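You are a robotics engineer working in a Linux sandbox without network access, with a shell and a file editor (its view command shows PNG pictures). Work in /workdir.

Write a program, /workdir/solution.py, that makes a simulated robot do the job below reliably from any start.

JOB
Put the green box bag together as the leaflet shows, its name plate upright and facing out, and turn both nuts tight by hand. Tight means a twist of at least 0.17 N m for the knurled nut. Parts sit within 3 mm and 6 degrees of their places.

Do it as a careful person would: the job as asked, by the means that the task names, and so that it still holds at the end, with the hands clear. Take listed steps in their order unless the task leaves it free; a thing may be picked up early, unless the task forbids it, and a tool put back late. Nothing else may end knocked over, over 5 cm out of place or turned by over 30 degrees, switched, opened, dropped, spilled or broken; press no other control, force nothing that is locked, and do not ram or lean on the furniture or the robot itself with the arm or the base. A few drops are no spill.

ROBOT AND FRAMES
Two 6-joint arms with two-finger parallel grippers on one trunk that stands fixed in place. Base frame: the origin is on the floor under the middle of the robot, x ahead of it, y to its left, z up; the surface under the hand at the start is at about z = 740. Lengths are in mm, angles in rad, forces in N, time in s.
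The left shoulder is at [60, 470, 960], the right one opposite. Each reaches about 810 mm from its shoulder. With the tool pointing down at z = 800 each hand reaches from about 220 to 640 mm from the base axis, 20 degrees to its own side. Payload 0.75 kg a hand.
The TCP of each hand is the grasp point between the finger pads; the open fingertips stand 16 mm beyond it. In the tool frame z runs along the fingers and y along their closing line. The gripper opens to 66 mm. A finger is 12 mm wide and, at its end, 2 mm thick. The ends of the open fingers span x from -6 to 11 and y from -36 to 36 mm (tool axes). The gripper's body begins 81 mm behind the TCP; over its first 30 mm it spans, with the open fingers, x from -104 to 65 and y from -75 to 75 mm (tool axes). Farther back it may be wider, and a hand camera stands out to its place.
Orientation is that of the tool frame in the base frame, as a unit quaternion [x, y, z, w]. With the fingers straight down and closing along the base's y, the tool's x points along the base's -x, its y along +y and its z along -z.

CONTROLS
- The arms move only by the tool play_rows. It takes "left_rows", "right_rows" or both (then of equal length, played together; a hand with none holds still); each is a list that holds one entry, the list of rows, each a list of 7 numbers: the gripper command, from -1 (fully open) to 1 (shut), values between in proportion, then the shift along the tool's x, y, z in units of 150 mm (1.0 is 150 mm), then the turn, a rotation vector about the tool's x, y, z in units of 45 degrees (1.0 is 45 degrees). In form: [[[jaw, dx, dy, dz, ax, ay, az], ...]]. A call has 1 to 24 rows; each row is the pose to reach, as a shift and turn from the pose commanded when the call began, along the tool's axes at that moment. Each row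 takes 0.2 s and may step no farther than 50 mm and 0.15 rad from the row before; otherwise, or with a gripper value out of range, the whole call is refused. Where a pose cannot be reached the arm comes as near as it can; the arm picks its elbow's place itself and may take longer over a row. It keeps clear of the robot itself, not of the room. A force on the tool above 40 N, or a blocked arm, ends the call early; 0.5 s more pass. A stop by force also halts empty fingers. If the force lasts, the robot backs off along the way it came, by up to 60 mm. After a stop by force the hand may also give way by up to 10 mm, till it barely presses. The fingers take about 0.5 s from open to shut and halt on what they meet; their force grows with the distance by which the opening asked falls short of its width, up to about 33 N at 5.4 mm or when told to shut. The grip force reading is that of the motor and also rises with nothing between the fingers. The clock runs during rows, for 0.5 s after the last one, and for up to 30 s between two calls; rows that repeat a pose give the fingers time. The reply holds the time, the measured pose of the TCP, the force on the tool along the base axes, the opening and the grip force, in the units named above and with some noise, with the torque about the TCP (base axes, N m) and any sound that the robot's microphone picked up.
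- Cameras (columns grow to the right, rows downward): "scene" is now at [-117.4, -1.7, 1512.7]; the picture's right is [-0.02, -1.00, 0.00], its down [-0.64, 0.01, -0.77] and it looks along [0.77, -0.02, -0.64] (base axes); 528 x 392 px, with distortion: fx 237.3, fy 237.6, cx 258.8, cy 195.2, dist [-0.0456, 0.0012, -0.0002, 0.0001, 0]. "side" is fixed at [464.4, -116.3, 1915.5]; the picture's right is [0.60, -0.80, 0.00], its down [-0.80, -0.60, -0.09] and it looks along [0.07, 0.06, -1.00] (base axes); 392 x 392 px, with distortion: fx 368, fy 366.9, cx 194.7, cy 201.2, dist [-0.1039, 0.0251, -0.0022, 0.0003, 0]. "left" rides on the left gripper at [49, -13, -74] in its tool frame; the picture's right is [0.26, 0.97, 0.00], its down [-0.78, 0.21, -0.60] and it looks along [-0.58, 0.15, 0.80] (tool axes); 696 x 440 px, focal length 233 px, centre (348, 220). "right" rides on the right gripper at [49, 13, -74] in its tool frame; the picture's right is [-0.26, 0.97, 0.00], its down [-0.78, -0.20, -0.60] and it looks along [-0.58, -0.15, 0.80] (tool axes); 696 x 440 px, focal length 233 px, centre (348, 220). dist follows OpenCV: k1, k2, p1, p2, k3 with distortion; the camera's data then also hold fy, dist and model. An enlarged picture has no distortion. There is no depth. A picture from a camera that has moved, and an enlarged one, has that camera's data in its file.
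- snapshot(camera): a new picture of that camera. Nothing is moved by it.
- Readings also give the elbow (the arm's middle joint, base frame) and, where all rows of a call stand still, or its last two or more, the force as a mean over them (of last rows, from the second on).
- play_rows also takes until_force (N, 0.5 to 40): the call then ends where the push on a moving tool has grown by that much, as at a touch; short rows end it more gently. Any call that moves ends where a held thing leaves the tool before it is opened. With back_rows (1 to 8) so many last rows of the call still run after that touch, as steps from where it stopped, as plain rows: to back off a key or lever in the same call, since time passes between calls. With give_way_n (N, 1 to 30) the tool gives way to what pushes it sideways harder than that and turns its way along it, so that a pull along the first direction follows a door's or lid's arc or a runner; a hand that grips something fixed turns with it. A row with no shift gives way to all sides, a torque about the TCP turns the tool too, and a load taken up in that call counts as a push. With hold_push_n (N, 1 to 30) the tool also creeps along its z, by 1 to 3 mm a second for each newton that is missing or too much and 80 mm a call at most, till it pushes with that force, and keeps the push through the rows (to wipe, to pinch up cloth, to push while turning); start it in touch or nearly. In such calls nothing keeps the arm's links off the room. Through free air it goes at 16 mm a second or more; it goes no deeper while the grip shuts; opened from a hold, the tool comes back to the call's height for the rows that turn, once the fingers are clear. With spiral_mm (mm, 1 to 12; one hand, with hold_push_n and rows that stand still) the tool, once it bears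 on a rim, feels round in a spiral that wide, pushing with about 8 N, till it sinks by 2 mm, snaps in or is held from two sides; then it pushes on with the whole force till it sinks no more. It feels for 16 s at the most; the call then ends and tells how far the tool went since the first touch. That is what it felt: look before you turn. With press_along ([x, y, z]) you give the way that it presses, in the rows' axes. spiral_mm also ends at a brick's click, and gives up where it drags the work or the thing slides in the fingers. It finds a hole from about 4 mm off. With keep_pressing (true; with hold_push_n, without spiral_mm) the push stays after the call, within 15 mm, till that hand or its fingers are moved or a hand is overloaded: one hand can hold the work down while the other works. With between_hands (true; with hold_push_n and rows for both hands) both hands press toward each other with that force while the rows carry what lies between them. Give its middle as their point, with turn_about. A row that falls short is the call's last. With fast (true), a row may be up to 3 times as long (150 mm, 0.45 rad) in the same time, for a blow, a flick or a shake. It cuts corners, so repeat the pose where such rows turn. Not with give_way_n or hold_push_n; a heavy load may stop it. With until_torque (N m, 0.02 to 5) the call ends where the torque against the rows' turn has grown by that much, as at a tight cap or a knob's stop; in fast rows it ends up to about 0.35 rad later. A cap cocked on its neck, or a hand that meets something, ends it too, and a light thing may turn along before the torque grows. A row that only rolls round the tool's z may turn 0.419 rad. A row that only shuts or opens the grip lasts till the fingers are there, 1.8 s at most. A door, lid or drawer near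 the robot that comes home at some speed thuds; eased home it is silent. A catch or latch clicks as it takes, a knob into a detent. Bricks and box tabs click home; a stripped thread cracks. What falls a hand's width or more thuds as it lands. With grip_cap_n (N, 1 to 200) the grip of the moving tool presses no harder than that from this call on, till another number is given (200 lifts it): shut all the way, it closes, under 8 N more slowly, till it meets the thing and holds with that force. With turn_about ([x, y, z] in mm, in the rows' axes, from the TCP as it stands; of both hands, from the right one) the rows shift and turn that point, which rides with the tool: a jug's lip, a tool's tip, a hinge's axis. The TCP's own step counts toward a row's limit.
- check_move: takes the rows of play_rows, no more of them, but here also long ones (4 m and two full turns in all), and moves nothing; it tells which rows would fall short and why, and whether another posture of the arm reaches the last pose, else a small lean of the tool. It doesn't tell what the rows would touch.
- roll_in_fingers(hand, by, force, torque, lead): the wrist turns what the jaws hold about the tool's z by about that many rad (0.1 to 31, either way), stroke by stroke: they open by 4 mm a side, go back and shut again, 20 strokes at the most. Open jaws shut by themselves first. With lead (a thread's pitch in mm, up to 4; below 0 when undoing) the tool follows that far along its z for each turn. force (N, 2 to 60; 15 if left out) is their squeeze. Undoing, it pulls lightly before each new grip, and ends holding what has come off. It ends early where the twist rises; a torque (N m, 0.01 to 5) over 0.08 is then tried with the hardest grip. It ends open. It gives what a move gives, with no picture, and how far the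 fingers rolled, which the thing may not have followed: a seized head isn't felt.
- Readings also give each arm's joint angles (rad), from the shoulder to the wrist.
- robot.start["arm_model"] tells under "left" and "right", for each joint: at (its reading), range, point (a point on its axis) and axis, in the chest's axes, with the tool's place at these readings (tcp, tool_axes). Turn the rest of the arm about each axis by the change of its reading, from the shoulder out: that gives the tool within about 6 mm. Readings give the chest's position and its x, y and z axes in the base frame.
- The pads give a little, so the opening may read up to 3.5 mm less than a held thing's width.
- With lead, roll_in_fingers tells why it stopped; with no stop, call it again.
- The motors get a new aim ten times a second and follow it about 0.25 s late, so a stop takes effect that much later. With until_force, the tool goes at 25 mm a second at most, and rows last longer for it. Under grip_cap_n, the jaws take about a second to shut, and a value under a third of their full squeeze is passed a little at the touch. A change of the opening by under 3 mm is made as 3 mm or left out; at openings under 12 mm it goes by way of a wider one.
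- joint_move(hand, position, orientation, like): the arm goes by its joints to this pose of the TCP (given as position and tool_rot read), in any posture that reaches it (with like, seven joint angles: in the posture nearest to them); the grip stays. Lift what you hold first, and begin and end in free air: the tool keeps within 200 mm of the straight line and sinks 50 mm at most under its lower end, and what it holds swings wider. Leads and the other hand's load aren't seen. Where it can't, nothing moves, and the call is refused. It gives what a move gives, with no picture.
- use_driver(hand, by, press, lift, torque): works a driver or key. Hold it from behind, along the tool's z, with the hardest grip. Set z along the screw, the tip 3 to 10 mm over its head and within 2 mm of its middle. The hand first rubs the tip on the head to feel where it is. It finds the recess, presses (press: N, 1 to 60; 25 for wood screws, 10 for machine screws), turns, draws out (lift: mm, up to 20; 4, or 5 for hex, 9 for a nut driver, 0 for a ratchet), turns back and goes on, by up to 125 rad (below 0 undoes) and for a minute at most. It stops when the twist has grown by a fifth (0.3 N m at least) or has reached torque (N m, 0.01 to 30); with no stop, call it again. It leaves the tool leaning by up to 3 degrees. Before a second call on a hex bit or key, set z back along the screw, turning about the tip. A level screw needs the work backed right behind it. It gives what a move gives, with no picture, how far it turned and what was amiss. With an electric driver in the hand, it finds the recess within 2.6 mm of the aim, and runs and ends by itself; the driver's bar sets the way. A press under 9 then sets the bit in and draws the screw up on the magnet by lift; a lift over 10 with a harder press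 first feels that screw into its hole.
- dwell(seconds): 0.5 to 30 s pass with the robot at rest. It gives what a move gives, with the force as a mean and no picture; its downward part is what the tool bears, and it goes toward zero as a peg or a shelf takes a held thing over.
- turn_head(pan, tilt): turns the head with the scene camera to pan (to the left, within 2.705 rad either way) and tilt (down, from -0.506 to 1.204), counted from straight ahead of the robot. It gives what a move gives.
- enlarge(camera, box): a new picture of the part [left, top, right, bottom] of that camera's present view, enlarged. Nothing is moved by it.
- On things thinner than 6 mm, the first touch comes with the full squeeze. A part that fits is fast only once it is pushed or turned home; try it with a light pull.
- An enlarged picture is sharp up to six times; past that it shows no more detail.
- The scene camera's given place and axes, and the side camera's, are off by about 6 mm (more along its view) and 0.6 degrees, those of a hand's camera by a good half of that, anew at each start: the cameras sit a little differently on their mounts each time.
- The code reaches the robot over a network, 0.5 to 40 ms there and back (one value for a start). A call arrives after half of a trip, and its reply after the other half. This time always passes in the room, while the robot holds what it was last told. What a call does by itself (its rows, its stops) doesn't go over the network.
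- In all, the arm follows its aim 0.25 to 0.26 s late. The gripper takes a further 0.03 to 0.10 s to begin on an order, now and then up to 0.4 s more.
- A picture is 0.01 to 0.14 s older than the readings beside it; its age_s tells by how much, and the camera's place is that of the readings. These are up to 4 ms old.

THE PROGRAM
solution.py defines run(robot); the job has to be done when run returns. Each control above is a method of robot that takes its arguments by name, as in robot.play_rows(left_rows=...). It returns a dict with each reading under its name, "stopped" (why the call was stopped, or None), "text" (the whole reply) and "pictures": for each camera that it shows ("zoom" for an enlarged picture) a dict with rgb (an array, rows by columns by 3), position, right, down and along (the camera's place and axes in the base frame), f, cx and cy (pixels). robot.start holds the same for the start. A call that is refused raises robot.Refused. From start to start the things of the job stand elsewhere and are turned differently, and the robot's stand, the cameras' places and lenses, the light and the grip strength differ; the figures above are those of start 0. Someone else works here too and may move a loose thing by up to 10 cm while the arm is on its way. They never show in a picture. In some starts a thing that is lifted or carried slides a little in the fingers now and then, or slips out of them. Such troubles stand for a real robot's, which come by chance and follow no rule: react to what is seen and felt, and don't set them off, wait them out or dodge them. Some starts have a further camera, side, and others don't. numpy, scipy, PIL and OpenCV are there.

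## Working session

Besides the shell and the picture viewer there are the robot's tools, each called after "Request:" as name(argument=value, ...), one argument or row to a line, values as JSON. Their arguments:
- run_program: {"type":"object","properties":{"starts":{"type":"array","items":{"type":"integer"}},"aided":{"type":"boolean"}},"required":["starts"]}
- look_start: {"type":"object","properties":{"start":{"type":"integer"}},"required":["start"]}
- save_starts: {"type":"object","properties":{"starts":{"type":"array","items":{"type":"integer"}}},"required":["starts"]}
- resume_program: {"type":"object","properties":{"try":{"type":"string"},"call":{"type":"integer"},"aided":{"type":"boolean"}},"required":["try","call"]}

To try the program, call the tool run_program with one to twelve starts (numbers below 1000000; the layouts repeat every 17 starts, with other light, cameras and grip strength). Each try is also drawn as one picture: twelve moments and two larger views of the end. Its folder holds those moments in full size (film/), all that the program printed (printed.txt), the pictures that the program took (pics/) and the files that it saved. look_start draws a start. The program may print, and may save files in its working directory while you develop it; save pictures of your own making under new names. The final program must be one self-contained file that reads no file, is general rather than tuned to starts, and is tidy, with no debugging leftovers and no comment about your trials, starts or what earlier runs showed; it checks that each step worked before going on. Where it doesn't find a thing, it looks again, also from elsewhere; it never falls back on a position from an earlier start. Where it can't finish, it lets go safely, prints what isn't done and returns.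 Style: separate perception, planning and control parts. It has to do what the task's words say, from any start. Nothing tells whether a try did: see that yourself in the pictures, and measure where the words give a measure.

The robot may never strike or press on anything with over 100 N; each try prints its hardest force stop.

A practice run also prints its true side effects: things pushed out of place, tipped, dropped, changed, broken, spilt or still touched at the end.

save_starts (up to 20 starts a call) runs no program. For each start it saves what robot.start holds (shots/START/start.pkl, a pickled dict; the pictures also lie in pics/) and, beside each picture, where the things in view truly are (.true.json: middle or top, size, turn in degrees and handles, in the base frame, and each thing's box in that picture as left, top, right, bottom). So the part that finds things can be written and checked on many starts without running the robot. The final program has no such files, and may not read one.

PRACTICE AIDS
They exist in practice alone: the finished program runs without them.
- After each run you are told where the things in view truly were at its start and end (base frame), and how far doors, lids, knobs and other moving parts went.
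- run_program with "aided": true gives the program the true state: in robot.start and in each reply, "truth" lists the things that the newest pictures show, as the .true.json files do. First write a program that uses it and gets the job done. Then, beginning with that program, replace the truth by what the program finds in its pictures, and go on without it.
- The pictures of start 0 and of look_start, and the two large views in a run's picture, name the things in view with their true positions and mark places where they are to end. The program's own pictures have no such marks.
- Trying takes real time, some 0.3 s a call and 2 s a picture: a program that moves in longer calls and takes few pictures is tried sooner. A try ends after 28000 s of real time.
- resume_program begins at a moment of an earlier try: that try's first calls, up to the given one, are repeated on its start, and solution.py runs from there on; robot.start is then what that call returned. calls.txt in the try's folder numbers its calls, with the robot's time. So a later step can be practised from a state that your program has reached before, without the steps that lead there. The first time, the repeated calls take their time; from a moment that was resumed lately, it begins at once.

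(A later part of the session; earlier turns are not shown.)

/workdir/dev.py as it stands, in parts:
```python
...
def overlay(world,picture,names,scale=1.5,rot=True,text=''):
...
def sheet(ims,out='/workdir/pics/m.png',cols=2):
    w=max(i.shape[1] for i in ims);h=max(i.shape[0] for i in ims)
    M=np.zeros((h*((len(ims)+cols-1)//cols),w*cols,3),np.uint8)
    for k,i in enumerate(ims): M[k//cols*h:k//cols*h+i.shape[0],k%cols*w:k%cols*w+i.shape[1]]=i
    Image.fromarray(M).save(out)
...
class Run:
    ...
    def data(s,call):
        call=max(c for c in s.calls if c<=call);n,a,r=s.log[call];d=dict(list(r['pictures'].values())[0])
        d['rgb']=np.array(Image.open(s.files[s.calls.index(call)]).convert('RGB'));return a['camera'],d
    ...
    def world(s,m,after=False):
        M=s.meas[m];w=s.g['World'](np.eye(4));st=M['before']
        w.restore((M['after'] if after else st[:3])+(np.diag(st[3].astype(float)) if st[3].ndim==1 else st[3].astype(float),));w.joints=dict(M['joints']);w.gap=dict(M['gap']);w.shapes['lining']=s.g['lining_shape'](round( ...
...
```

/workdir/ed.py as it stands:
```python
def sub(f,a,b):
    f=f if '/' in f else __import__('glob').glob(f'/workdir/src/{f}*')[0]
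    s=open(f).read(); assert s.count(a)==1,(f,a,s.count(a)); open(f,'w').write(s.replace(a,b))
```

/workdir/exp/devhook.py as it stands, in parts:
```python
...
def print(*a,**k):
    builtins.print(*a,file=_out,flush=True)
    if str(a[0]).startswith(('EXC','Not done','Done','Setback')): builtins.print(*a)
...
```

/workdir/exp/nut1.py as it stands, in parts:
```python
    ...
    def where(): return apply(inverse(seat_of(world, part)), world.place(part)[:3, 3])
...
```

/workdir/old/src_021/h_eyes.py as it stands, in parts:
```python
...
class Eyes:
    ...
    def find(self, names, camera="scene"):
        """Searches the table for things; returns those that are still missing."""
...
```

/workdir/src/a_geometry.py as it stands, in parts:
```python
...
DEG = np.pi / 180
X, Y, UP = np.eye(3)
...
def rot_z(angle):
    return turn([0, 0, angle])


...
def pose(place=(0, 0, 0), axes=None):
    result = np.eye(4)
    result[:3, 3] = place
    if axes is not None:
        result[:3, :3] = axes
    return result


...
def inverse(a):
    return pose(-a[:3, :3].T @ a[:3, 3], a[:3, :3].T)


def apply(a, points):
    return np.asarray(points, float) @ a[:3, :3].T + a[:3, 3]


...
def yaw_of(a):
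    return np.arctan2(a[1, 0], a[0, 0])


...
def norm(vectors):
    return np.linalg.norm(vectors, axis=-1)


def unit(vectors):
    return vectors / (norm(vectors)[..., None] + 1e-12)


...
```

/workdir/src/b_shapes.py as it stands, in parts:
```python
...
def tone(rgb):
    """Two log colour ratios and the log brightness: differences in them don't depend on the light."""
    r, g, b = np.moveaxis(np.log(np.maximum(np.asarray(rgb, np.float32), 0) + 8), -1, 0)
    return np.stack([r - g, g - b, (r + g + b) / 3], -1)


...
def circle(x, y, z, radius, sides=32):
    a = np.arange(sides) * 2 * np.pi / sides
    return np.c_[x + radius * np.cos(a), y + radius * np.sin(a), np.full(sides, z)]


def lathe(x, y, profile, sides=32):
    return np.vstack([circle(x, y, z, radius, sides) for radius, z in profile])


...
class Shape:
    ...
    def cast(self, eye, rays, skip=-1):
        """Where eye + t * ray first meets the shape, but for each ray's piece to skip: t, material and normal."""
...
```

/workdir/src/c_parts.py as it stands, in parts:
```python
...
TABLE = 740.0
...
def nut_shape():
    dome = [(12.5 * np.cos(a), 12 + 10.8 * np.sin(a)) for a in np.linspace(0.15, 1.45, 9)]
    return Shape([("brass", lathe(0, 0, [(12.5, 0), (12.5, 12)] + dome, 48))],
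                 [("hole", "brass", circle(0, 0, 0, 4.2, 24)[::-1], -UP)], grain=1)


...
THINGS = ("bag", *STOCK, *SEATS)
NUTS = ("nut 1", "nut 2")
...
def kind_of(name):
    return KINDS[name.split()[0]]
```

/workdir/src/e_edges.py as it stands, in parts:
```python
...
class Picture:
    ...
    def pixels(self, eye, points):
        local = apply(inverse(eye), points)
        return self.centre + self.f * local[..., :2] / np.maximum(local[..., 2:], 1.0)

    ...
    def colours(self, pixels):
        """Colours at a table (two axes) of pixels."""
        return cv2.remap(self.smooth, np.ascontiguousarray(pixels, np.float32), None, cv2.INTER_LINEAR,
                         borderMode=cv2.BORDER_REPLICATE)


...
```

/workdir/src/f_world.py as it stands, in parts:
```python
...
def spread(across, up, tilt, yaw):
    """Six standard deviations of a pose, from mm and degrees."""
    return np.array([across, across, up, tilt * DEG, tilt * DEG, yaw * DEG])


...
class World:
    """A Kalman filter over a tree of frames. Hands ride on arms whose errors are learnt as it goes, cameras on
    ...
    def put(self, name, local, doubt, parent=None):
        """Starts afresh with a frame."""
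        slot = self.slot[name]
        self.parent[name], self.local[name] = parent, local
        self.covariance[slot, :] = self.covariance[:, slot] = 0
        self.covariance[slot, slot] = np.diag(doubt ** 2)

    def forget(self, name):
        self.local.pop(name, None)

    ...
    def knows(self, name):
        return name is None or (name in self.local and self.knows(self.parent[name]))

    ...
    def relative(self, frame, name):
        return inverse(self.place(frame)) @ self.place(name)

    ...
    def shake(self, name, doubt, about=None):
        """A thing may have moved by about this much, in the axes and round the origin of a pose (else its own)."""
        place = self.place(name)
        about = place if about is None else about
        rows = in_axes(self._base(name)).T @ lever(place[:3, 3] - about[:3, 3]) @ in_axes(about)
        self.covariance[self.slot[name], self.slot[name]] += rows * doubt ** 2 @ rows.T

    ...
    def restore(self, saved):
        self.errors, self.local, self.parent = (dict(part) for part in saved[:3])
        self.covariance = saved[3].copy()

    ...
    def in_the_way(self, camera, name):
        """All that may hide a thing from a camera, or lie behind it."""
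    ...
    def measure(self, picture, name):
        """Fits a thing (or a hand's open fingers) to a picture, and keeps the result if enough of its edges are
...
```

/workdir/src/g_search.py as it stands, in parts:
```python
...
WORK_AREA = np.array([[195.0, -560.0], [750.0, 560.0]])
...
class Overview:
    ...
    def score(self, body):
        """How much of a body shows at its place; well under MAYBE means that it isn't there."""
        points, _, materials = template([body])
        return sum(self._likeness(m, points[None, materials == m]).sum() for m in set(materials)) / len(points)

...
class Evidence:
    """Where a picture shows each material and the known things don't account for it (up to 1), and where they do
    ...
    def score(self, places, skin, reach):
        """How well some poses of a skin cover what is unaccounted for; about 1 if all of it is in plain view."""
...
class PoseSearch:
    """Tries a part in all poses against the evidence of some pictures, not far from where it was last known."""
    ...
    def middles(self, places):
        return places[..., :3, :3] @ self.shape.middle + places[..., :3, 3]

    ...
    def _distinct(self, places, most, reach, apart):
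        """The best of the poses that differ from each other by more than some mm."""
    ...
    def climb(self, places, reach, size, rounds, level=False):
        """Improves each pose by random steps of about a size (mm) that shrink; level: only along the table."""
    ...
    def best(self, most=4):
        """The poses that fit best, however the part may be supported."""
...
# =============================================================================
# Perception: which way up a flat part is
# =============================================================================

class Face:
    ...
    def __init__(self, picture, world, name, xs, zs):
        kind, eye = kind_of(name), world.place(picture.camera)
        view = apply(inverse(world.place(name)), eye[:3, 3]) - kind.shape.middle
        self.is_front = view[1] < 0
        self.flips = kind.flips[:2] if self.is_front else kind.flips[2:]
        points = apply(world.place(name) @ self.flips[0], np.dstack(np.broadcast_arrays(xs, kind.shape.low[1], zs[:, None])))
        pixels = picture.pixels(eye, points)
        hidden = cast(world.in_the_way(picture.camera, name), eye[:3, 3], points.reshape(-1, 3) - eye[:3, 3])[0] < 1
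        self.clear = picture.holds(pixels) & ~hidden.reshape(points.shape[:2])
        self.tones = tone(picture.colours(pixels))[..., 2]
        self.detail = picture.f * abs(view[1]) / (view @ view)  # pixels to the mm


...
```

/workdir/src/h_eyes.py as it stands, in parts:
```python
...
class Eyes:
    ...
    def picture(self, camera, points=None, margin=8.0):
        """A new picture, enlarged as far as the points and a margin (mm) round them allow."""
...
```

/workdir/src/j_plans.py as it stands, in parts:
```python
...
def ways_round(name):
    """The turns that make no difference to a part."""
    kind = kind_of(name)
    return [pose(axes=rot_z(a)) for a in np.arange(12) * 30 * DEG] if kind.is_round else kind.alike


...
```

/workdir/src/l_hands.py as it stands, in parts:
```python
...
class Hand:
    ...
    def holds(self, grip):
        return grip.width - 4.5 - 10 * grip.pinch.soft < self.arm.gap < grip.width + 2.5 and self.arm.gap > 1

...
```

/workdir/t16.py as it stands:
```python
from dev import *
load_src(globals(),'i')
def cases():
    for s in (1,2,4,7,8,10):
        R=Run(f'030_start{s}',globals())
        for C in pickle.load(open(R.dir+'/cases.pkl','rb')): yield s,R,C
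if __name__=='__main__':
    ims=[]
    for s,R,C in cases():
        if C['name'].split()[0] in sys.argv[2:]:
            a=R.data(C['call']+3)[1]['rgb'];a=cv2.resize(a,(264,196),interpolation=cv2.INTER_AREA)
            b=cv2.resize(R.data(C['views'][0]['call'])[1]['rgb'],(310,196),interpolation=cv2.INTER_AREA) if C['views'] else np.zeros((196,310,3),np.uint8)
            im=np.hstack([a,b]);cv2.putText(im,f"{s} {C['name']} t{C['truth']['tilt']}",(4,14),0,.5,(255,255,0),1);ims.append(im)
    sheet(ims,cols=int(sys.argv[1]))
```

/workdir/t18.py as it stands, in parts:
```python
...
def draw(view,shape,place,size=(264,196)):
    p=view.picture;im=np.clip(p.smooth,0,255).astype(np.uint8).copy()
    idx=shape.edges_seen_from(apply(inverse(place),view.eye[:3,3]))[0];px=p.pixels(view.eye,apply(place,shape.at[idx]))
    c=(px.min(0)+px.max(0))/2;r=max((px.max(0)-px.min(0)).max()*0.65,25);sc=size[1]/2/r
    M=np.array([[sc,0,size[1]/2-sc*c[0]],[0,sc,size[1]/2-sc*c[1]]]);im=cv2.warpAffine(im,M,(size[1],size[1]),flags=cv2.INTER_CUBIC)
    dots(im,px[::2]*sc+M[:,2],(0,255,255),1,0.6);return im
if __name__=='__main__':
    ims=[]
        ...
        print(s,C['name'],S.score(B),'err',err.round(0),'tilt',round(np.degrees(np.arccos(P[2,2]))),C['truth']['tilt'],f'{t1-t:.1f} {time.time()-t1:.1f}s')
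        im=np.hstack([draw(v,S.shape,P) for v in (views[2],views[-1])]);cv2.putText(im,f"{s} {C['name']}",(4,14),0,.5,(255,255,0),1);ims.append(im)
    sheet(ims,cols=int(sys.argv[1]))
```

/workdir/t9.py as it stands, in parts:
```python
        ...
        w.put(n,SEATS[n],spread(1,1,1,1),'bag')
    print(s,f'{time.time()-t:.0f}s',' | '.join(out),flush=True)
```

View /workdir/pics/m.png

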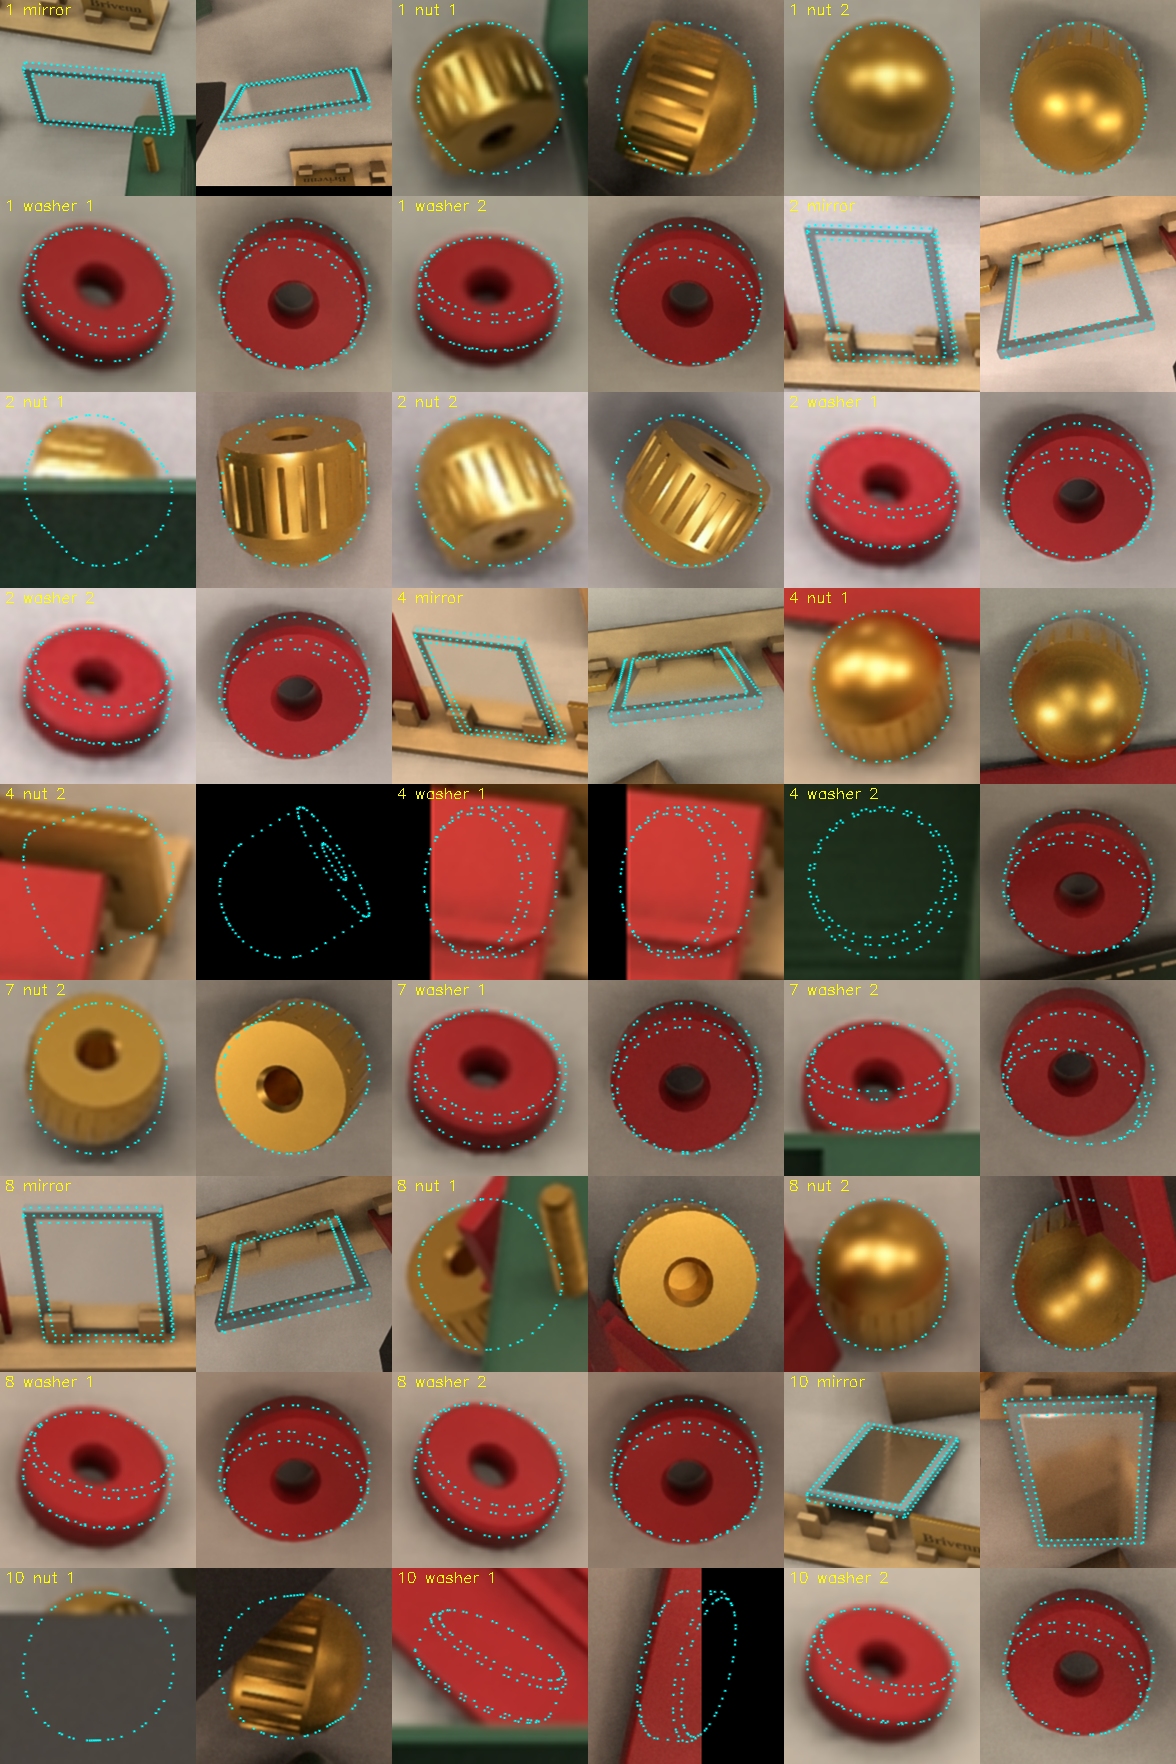

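```bash
cd /workdir
PYTHONPATH=. python3 - <<'E'
from ed import sub
sub('a','from functools import lru_cache','from contextlib import contextmanager\nfrom functools import lru_cache')
sub('e','''    """A picture without distortion, from the named camera."""

    def __init__(self, camera, data):
        rgb = np.ascontiguousarray(data["rgb"][..., :3])
        self.camera = camera + " camera"
''','''    """A picture without distortion, from the named camera, with the arms' readings at the time."""

    def __init__(self, camera, data, readings=None):
        rgb = np.ascontiguousarray(data["rgb"][..., :3])
        self.camera, self.readings = camera + " camera", readings
''')
sub('f','''    def snapshot(self):''','''    def readings(self):
        return dict(self.joints), dict(self.gap)

    @contextmanager
    def as_in(self, picture):
        """The arms as they were when a picture was taken."""
        now, (self.joints, self.gap) = self.readings(), picture.readings
        yield
        self.joints, self.gap = now

    def snapshot(self):''')
sub('f','''    def forget(self, name):
        self.local.pop(name, None)
''','''    def forget(self, name):
        if self.knows(name):
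            self.last_place[name] = self.place(name)
        self.local.pop(name, None)
''')
sub('f','''        self.parent, self.local, self.joints, self.gap = {}, {}, {}, {}
''','''        self.parent, self.local, self.joints, self.gap = {}, {}, {}, {}
        self.last_place = {name: pose((*WORK_AREA.mean(0), TABLE)) for name in THINGS}
''')
sub('g','''WORK_AREA = np.array([[195.0, -560.0], [750.0, 560.0]])
''','')
sub('c','''TABLE = 740.0
''','''TABLE, WORK_AREA = 740.0, np.array([[195.0, -560.0], [750.0, 560.0]])
''')
sub('g','''        return self._distinct(places, most, 0.0, 1.5 * size)
''','''        return self._distinct(places, most, 0.0, 1.5 * size)

    def guesses(self):
        """Poses for the edges to choose from, each with whether it is plainly at rest on the table. Colours tell
        where a round part is, but hardly how it lies."""
        free, is_round = self.best(3), self.kind.is_round
        level = np.array([pose((0, 0, TABLE), rot_z(yaw)) @ rest for rest in self.kind.rests
                          for yaw in np.arange(0, 360, 360 if is_round and rest[2, 2] > 0.99 else 24) * DEG])
        level[:, :2, 3] += (self.middles(free[0]) - self.middles(level))[:, :2]
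        if not is_round:
            level = self.climb(self.climb(level, 3.0, 6, 7, True), 1.2, 2, 6, True)
            level = self._distinct(self.climb(level, 0.0, 1, 6, True), 4, 0.0, 12)
        free = [place @ flip for place in free for flip in self.kind.flips[:2 - is_round]]
        enough = 0.7 * self.score(free[0])
        return [(place, at_rest) for places, at_rest in ((level, True), (free, False))
                for place in places if self.score(place) > enough]
''')
E
cat > t19.py <<'E'
from t18 import *
def identify(w,name,pics,near,log=None):
    views=[]
    for p in pics:
        with w.as_in(p): views.append(Evidence(p,w))
    S=PoseSearch(name,views,near);saved=w.snapshot();out=[];kind=kind_of(name)
    for place,rest in S.guesses():
        w.restore(saved)
        w.put(name,place,spread(2,0.2,0.5,0.1 if kind.is_round and place[2,2]>.99 else 8 if kind.is_round else 3) if rest else spread(2,2,4,4))
        sh=[]
        for p in pics[::-1]:
            with w.as_in(p): sh.append(w.measure(p,name))
        P=w.place(name);ok=[x for x in sh if x is not None]
        out.append((np.mean(ok) if ok else 0,float(S.score(P)),rest,P,sh))
    w.restore(saved)
    return S,views,out
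if __name__=='__main__':
    ims=[]
    for s,R,C in cases():
        if C['name'].split()[0] not in sys.argv[2:]: continue
        w=World(np.eye(4));w.restore(C['snap']);w.joints=dict(C['joints']);w.gap=dict(C['gap'])
        pics=[R.picture(C['call']+3)];pics[0].readings=w.readings()
        for V in C['views']: p=R.picture(V['call']);p.readings=(V['joints'],V['gap']);pics.append(p)
        t=time.time();S,views,out=identify(w,C['name'],pics,C['at'][:3,3])
        out.sort(key=lambda o:-(o[0]+0.06*o[2]+0.3*o[1]/len(pics)))
        if not out: print(s,C['name'],'none');continue
        print(s,C['name'],'true',C['truth']['tilt'],len(out),f'{time.time()-t:.0f}s',' | '.join(f"{'R' if o[2] else 'f'}{np.degrees(np.arccos(o[3][2,2])):.0f} y{np.degrees(yaw_of(o[3])):.0f} e{o[0]:.2f} r{o[1]:.2f}" for o in out[:4]))
        im=np.hstack([draw(v,S.shape,out[0][3]) for v in (views[0],views[-1])]);cv2.putText(im,f"{s} {C['name']}",(4,14),0,.5,(255,255,0),1);ims.append(im)
    sheet(ims,cols=int(sys.argv[1]))
E
python3 t19.py 3 nut
```

```text
1 nut 1 true 86 12 3s R0 y-0 e0.79 r2.12 | R86 y118 e0.86 r1.52 | f17 y17 e0.80 r2.18 | f22 y-166 e0.69 r2.12
1 nut 2 true 0 6 2s R0 y-0 e0.99 r2.21 | f4 y-31 e0.98 r2.17 | f15 y127 e0.91 r2.20 | R86 y-103 e0.74 r1.65
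2 nut 1 true 86 9 2s R0 y-0 e0.81 r1.27 | f25 y-14 e0.75 r1.24 | R86 y87 e0.72 r1.04 | f42 y-31 e0.67 r1.28
2 nut 2 true 86 10 2s f29 y89 e0.80 r2.00 | R0 y-0 e0.73 r1.88 | f26 y-175 e0.77 r1.87 | f25 y-107 e0.72 r1.87
4 nut 1 true 0 11 3s R0 y0 e0.97 r1.77 | f2 y-3 e0.98 r1.73 | f6 y57 e0.87 r1.80 | R86 y-68 e0.72 r1.44
4 nut 2 true 0 5 2s f14 y-97 e0.59 r0.26 | R86 y24 e0.47 r0.32 | f70 y165 e0.48 r0.34 | R86 y-24 e0.37 r0.27
7 nut 2 true 163 10 2s f16 y-83 e0.98 r2.17 | R86 y-106 e0.75 r1.88 | R86 y-127 e0.73 r1.84 | f31 y-99 e0.70 r2.13
8 nut 1 true 163 8 2s f18 y-56 e0.86 r1.48 | f40 y-51 e0.84 r1.36 | f68 y24 e0.75 r1.45 | R86 y130 e0.74 r1.08
8 nut 2 true 0 5 2s R0 y0 e0.89 r1.90 | f4 y-82 e0.91 r1.93 | f30 y134 e0.75 r1.82 | f31 y58 e0.69 r1.81
10 nut 1 true 86 4 1s f30 y90 e0.75 r0.85 | R0 y-0 e0.66 r0.85 | f13 y-3 e0.62 r0.89 | f24 y132 e0.33 r0.94
```

```bash
cd /workdir && PYTHONPATH=. python3 - <<'E'
from ed import sub
sub('b','''        """Points spread evenly over the faces that look out into the open, with their normals and materials."""''',
'''        """Points spread evenly over the faces that look out into the open, with their normals (the longer, the more
        area a point stands for) and materials."""''')
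sub('b','''        gaps, picked = np.where(shut_in, -1, 1e9), []
        for _ in range(count):
            picked.append(gaps.argmax())
            gaps = np.minimum(gaps, norm(points - points[picked[-1]]) + 20 * norm(normals[face] - normals[face[picked[-1]]]))
        return points[picked], normals[face[picked]], materials[face[picked]]
''','''        points, normals, materials = points[~shut_in], normals[face[~shut_in]], materials[face[~shut_in]]
        gaps, nearest, picked = np.full(len(points), np.inf), np.zeros(len(points), int), []
        for k in range(count):
            picked.append(gaps.argmax())
            apart = norm(points - points[picked[-1]]) + 20 * norm(normals - normals[picked[-1]])
            gaps, nearest = np.minimum(gaps, apart), np.where(apart < gaps, k, nearest)
        shares = np.bincount(nearest) * count / len(points)
        return points[picked], normals[picked] * shares[:, None], materials[picked]
''')
E
python3 t19.py 3 nut
```

```text
1 nut 1 true 86 25 4s R86 y118 e0.89 r1.59 | R86 y117 e0.89 r1.54 | R86 y118 e0.87 r1.62 | f90 y115 e0.91 r1.58
1 nut 2 true 0 18 3s R0 y-0 e0.99 r1.64 | f2 y155 e0.99 r1.62 | R86 y155 e0.65 r1.44 | R86 y28 e0.65 r1.44
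2 nut 1 true 86 10 2s R0 y-0 e0.81 r0.93 | R86 y6 e0.76 r0.82 | R86 y-9 e0.72 r0.90 | R86 y-9 e0.72 r0.89
2 nut 2 true 86 12 3s R85 y104 e0.75 r1.45 | R85 y104 e0.75 r1.41 | R0 y-0 e0.72 r1.30 | f34 y-152 e0.71 r1.41
4 nut 1 true 0 31 5s R0 y0 e0.98 r1.33 | f4 y-156 e0.96 r1.36 | f1 y-174 e0.96 r1.35 | R86 y-69 e0.73 r1.21
4 nut 2 true 0 3 2s f119 y100 e0.46 r0.29 | f132 y157 e0.46 r0.30 | f160 y-85 e0.39 r0.30
7 nut 2 true 163 26 4s f17 y140 e0.98 r1.66 | R86 y-103 e0.79 r1.52 | f29 y170 e0.82 r1.68 | f91 y-95 e0.81 r1.64
8 nut 1 true 163 33 5s f43 y145 e0.84 r1.09 | R86 y-50 e0.74 r1.04 | f57 y119 e0.70 r1.15 | R86 y-171 e0.66 r1.03
8 nut 2 true 0 15 3s R0 y0 e0.89 r1.42 | f5 y-179 e0.91 r1.43 | R86 y0 e0.59 r1.22 | R86 y116 e0.56 r1.25
10 nut 1 true 86 13 2s R86 y128 e0.66 r0.59 | R0 y0 e0.66 r0.62 | R86 y129 e0.64 r0.63 | f98 y94 e0.60 r0.62
```

```bash
cd /workdir && cat > t20.py <<'E'
from t19 import *
ims=[]
for s,R,C in cases():
    if C['name'][:3]!='nut' or C['truth']['tilt']<50: continue
    w=World(np.eye(4));w.restore(C['snap']);w.joints=dict(C['joints']);w.gap=dict(C['gap'])
    pics=[R.picture(C['call']+3)];pics[0].readings=w.readings()
    for V in C['views']: p=R.picture(V['call']);p.readings=(V['joints'],V['gap']);pics.append(p)
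    S,views,out=identify(w,C['name'],pics,C['at'][:3,3])
    o=[o for o in out if o[2] and abs(np.degrees(np.arccos(o[3][2,2]))-C['truth']['tilt'])<8]
    o.sort(key=lambda o:-o[0]);print(s,C['truth']['yaw'],[(round(yaw_of(x[3])/DEG),np.array(x[4],float)) for x in o[:4]])
    if not o: continue
    w.put(C['name'],o[0][3],spread(1,1,1,1))
    for p in pics:
        with w.as_in(p):
            sc=3 if p.camera[0]=='s' else 1.6
            im=overlay(w,p,[C['name']],sc,rot=False);c=(p.pixels(w.place(p.camera),S.middles(o[0][3]))*sc).astype(int)
            im=cv2.copyMakeBorder(im,160,160,160,160,0)[c[1]:c[1]+320,c[0]:c[0]+320];ims.append(im)
sheet(ims,cols=4)
E
python3 t20.py
```

```text
1 108.0 [(117, array([0.96, 0.83])), (118, array([0.96, 0.83])), (118, array([0.92, 0.82])), (-173, array([0.53, 0.71]))]
2 -11.0 [(6, array([0.51, 1.  ])), (-9, array([0.72,  nan])), (-9, array([0.72,  nan])), (87, array([0.72,  nan]))]
2 102.0 [(104, array([0.71, 0.79])), (104, array([0.72, 0.78])), (13, array([0.58, 0.69])), (76, array([0.67, 0.59]))]
7 3.0 [(155, array([0.7, 0.8])), (-148, array([0.51, 0.75])), (-120, array([0.45, 0.74])), (92, array([0.47, 0.68]))]
8 76.0 [(-16, array([0.63, 0.65])), (8, array([0.67, 0.61])), (30, array([0.65, 0.59])), (17, array([0.65, 0.57]))]
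10 128.0 [(128, array([0.66,  nan])), (129, array([0.64,  nan])), (72, array([0.49,  nan])), (96, array([0.47,  nan]))]
```

View /workdir/pics/m.png

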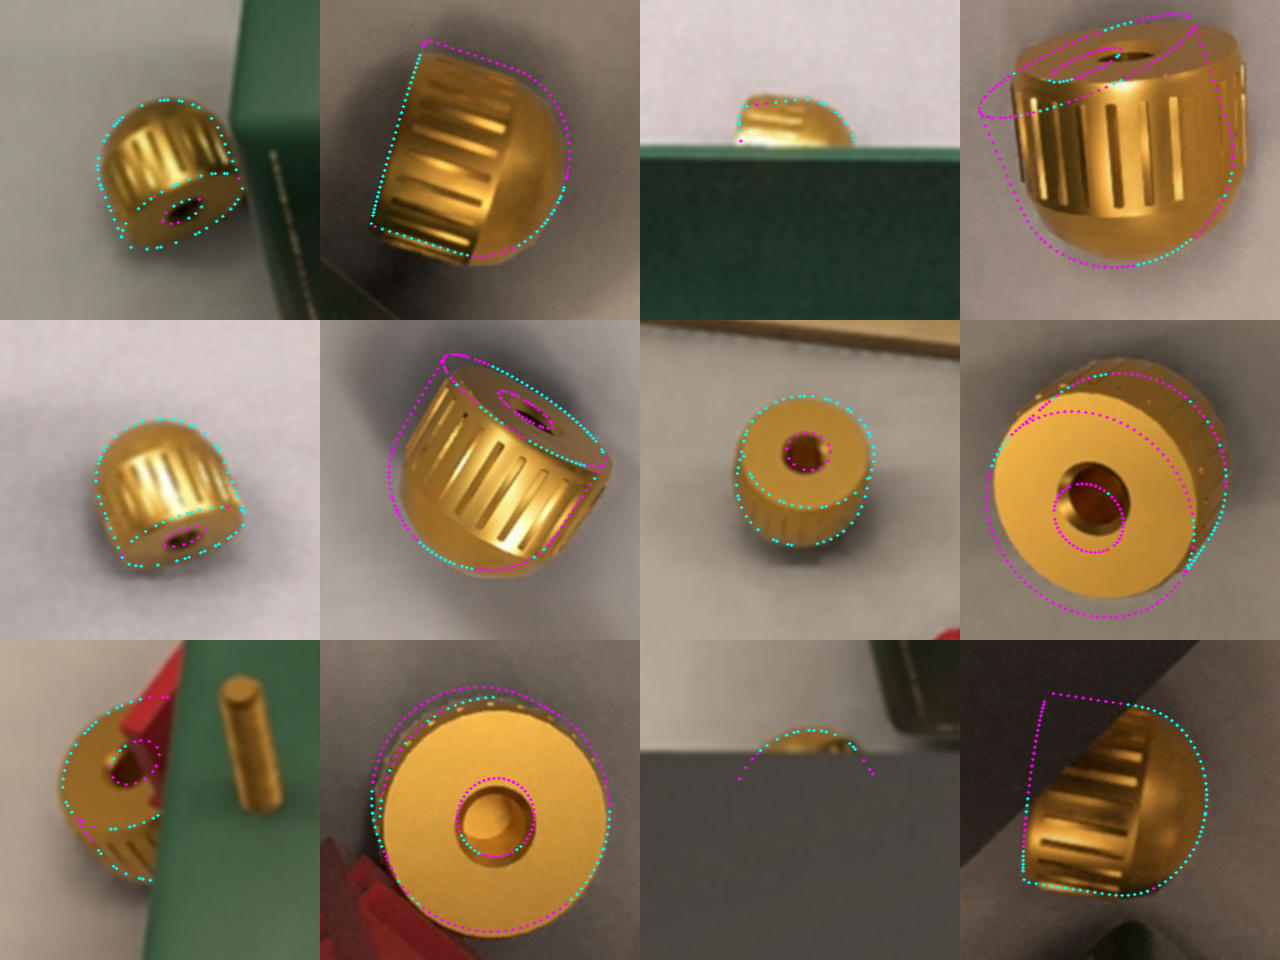

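```bash
cd /workdir && PYTHONPATH=. python3 - <<'E'
from ed import sub
sub('./t19.py',"out.append((np.mean(ok) if ok else 0,float(S.score(P)),rest,P,sh))","out.append((np.mean(ok) if ok else 0,float(S.score(P)),rest,P,sh,w.snapshot()))")
sub('./t20.py',"    w.put(C['name'],o[0][3],spread(1,1,1,1))\n","    w.restore(o[0][5])\n")
sub('c','''lathe(0, 0, [(12.5, 0), (12.5, 12)] + dome, 48))],
                 [("hole", "brass", circle(0, 0, 0, 4.2, 24)[::-1], -UP)], grain=1)''','''lathe(0, 0, [(12.5, 0), (12.5, 12)] + dome, 48))],
                 [("hole", "brass", circle(0, 0, 0, 3.5, 24)[::-1], -UP)], grain=1)''')
E
python3 t20.py
```

```text
1 108.0 [(118, array([0.96, 0.89])), (117, array([0.96, 0.87])), (118, array([0.92, 0.88])), (-173, array([0.53, 0.71]))]
2 -11.0 [(-9, array([0.8, nan])), (-9, array([0.8, nan])), (87, array([0.72,  nan])), (52, array([0.61,  nan]))]
2 102.0 [(104, array([0.78, 0.81])), (104, array([0.77, 0.81])), (77, array([0.67, 0.62])), (13, array([0.58, 0.67]))]
7 3.0 [(154, array([0.8 , 0.82])), (-143, array([0.54, 0.79])), (-120, array([0.51, 0.79])), (79, array([0.58, 0.7 ]))]
8 76.0 [(-11, array([0.86, 0.64])), (-4, array([0.9 , 0.59])), (14, array([0.83, 0.6 ])), (25, array([0.77, 0.61]))]
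10 128.0 [(128, array([0.66,  nan])), (129, array([0.64,  nan])), (96, array([0.5, nan])), (72, array([0.5, nan]))]
```

View /workdir/pics/m.png

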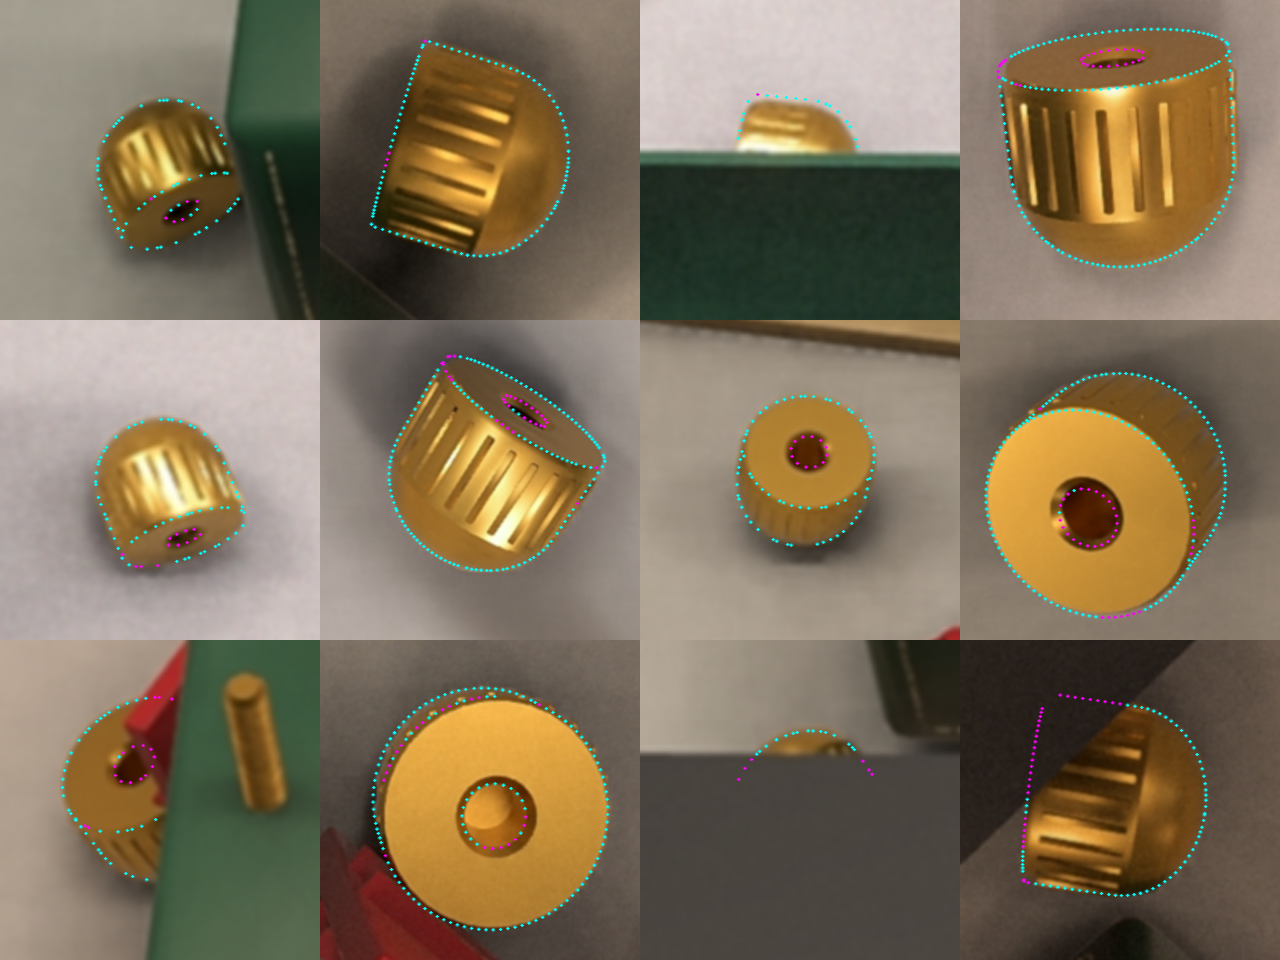

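```bash
cd /workdir && PYTHONPATH=. python3 - <<'E'
from ed import sub
sub('c','''lathe(0, 0, [(12.5, 0), (12.5, 12)] + dome, 48))],
                 [("hole", "brass", circle(0, 0, 0, 3.5, 24)[::-1], -UP)], grain=1)''','''lathe(0, 0, [(12.3, 0), (12.5, 0.5), (12.5, 12)] + dome, 48))],
                 [("brass", "brass", circle(0, 0, 0, 4.2, 24)[::-1], -UP)], grain=1)''')
sub('g','''# Perception: which way up a flat part is
# =============================================================================
''','''# Perception: which way up a part is
# =============================================================================

def surface(picture, world, name, points):
    """The log brightness at a table (two axes) of points on a part, and which of them are in plain view."""
    eye, points = world.place(picture.camera), apply(world.place(name), points)
    pixels = picture.pixels(eye, points)
    hidden = cast(world.in_the_way(picture.camera, name), eye[:3, 3], points.reshape(-1, 3) - eye[:3, 3])[0] < 1
    return tone(picture.colours(pixels))[..., 2], picture.holds(pixels) & ~hidden.reshape(points.shape[:2])


def underside_shows(picture, world, nut):
    """Up to 1 if a nut looks even where its flat underside should show, down to -1 if it is shaded like its dome."""
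    facing = -unit(world.relative(nut, picture.camera)[:3, 3])[2]
    tones, clear = surface(picture, world, nut, np.array([circle(0, 0, 0, radius) for radius in (6.5, 8, 9.5)]))
    if facing < 0.25 or clear.mean() < 0.5:
        return 0.0
    return facing * max(1 - np.ptp(np.percentile(tones[clear], (20, 80))) / 0.1, -1)

''')
sub('g','''        kind, eye = kind_of(name), world.place(picture.camera)
        view = apply(inverse(world.place(name)), eye[:3, 3]) - kind.shape.middle
''','''        kind = kind_of(name)
        view = world.relative(name, picture.camera)[:3, 3] - kind.shape.middle
''')
sub('g','''        points = apply(world.place(name) @ self.flips[0], np.dstack(np.broadcast_arrays(xs, kind.shape.low[1], zs[:, None])))
        pixels = picture.pixels(eye, points)
        hidden = cast(world.in_the_way(picture.camera, name), eye[:3, 3], points.reshape(-1, 3) - eye[:3, 3])[0] < 1
        self.clear = picture.holds(pixels) & ~hidden.reshape(points.shape[:2])
        self.tones = tone(picture.colours(pixels))[..., 2]
''','''        points = np.dstack(np.broadcast_arrays(xs, kind.shape.low[1], zs[:, None]))
        self.tones, self.clear = surface(picture, world, name, apply(self.flips[0], points))
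''')
sub('./t19.py',"""        P=w.place(name);ok=[x for x in sh if x is not None]
        out.append((np.mean(ok) if ok else 0,""","""        P=w.place(name);ok=[x for x in sh if x is not None];u=0
        if name in NUTS:
            for p in pics:
                with w.as_in(p): u+=0.15*underside_shows(p,w,name)
        out.append((np.mean(ok)+u if ok else 0,""")
sub('./t19.py',"-(o[0]+0.06*o[2]+0.3*o[1]/len(pics))","-(o[0]+0.06*o[2]+0.2*o[1]/len(pics))")
E
python3 t19.py 3 nut
```

```text
1 nut 1 true 86 12 3s R86 y118 e0.92 r1.59 | R86 y117 e0.91 r1.53 | R86 y118 e0.87 r1.57 | f90 y-64 e0.89 r1.68
1 nut 2 true 0 13 3s R0 y-0 e0.95 r1.69 | f2 y6 e0.95 r1.65 | R86 y145 e0.73 r1.41 | R86 y69 e0.70 r1.44
2 nut 1 true 86 7 2s R86 y-9 e0.95 r0.92 | R86 y-9 e0.95 r0.91 | f86 y-168 e0.96 r1.07 | f82 y-7 e0.74 r1.04
2 nut 2 true 86 9 2s R86 y104 e0.94 r1.49 | R86 y104 e0.93 r1.43 | f85 y37 e0.93 r1.52 | f60 y37 e0.87 r1.45
4 nut 1 true 0 26 4s R0 y0 e0.92 r1.32 | f8 y5 e0.84 r1.35 | R86 y-66 e0.74 r1.20 | R86 y-59 e0.75 r1.15
4 nut 2 true 0 3 2s f84 y90 e0.47 r0.31 | f156 y17 e0.40 r0.34 | f100 y91 e0.37 r0.29
7 nut 2 true 163 29 5s R163 y146 e0.98 r1.53 | R163 y148 e0.99 r1.47 | R163 y150 e0.98 r1.48 | R163 y140 e0.95 r1.62
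8 nut 1 true 163 21 4s R86 y-49 e0.73 r1.09 | f73 y20 e0.74 r1.13 | R86 y-39 e0.66 r0.95 | R163 y-18 e0.63 r0.94
8 nut 2 true 0 13 3s R0 y0 e0.82 r1.47 | f3 y27 e0.81 r1.46 | R86 y96 e0.60 r1.28 | R86 y115 e0.60 r1.24
10 nut 1 true 86 4 2s R86 y129 e0.65 r0.52 | f80 y27 e0.63 r0.72 | f140 y-49 e0.46 r0.67 | f110 y-72 e0.32 r0.71
```

```bash
cd /workdir && PYTHONPATH=. python3 - <<'E'
from ed import sub
sub('c','[(12.3, 0), (12.5, 0.5), (12.5, 12)]','[(12.5, 0), (12.5, 12)]')
sub('g','for flip in self.kind.flips[:2 - is_round]]','for flip in self.kind.flips[:2]]')
sub('./t19.py',"""        w.put(name,place,spread(2,0.2,0.5,0.1 if kind.is_round and place[2,2]>.99 else 8 if kind.is_round else 3) if rest else spread(2,2,4,4))
""","""        w.put(name,place,np.full(6,1e-3))
        d=spread(2,2,4,4) if not rest else spread(2,0.2,0.5,3) if not kind.is_round else spread(2,.2,.1,.1) if place[2,2]>.99 else spread(2,.5,4,8)
        w.shake(name,d,pose(S.middles(place)))
""")
E
python3 t19.py 3 nut washer
```

```text
1 nut 1 true 86 26 4s R86 y118 e0.93 r1.58 | R86 y117 e0.93 r1.59 | R89 y116 e0.91 r1.62 | f90 y117 e0.89 r1.59
1 nut 2 true 0 18 4s R0 y-0 e0.97 r1.64 | f2 y155 e0.99 r1.62 | R85 y123 e0.72 r1.48 | R85 y150 e0.70 r1.49
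1 washer 1 true 0 5 2s R0 y0 e0.90 r2.30 | f0 y78 e0.89 r2.31 | f180 y-102 e0.89 r2.24 | f179 y-18 e0.89 r2.25
1 washer 2 true 0 7 2s R0 y-0 e0.90 r2.28 | f0 y105 e0.91 r2.22 | f0 y-156 e0.90 r2.18 | f180 y24 e0.89 r2.27
2 nut 1 true 86 10 3s R85 y-9 e0.96 r0.93 | R85 y-9 e0.96 r0.90 | f85 y35 e0.96 r1.01 | R0 y-0 e0.80 r0.93
2 nut 2 true 86 12 3s R85 y104 e0.93 r1.45 | R85 y104 e0.93 r1.44 | R94 y9 e0.75 r1.35 | R0 y-0 e0.73 r1.30
2 washer 1 true 0 7 2s R0 y-0 e0.89 r2.17 | f0 y120 e0.90 r2.15 | f0 y-167 e0.89 r2.11 | f179 y-60 e0.89 r2.13
2 washer 2 true 0 7 2s R0 y-0 e0.91 r2.25 | f180 y-93 e0.91 r2.24 | f0 y115 e0.91 r2.20 | f0 y87 e0.90 r2.24
4 nut 1 true 0 34 6s R0 y0 e0.98 r1.33 | f1 y-174 e0.96 r1.37 | f4 y-156 e0.95 r1.37 | R83 y-67 e0.76 r1.21
4 nut 2 true 0 3 2s f160 y-85 e0.38 r0.30 | f132 y157 e0.35 r0.30 | f119 y100 e0.31 r0.29
4 washer 1 true 180 13 2s R91 y95 e0.60 r0.94 | R90 y81 e0.58 r0.90 | f152 y10 e0.58 r1.18 | f28 y110 e0.55 r1.16
4 washer 2 true 180 7 2s R0 y-0 e0.93 r1.13 | f179 y164 e0.95 r1.20 | f1 y-16 e0.95 r1.15 | f0 y-174 e0.94 r1.23
7 nut 2 true 163 26 4s R164 y-176 e0.97 r1.39 | f17 y140 e0.97 r1.65 | R164 y83 e0.89 r1.42 | R92 y-96 e0.80 r1.52
7 washer 1 true 0 5 2s R0 y0 e0.88 r2.14 | f0 y79 e0.88 r2.29 | f0 y-145 e0.88 r2.17 | f179 y35 e0.87 r2.31
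7 washer 2 true 0 7 2s R0 y-0 e0.88 r1.77 | f1 y9 e0.89 r1.87 | f179 y-171 e0.89 r1.89 | f180 y-74 e0.87 r1.96
8 nut 1 true 163 33 5s f40 y145 e0.83 r1.05 | R90 y135 e0.73 r0.97 | R90 y-48 e0.69 r1.07 | R86 y-169 e0.69 r1.03
8 nut 2 true 0 15 3s R0 y0 e0.89 r1.42 | f5 y-178 e0.90 r1.43 | R83 y45 e0.65 r1.29 | R84 y98 e0.63 r1.32
8 washer 1 true 0 7 2s R0 y0 e0.89 r2.33 | f0 y88 e0.90 r2.24 | f180 y-91 e0.89 r2.22 | f0 y-77 e0.89 r2.22
8 washer 2 true 0 5 2s R0 y-0 e0.91 r2.29 | f180 y-77 e0.91 r2.22 | f0 y103 e0.91 r2.22 | f1 y174 e0.91 r2.20
10 nut 1 true 86 13 3s R88 y121 e0.83 r0.60 | R89 y122 e0.72 r0.61 | R88 y127 e0.71 r0.59 | R0 y-0 e0.66 r0.62
10 washer 1 true 0 6 2s f162 y-35 e0.28 r1.94 | f168 y-33 e0.27 r1.92 | f18 y145 e0.24 r2.03 | f12 y147 e0.24 r2.04
10 washer 2 true 0 7 2s R0 y0 e0.89 r2.31 | f1 y65 e0.89 r2.19 | f0 y171 e0.89 r2.18 | f180 y-10 e0.88 r2.25
```

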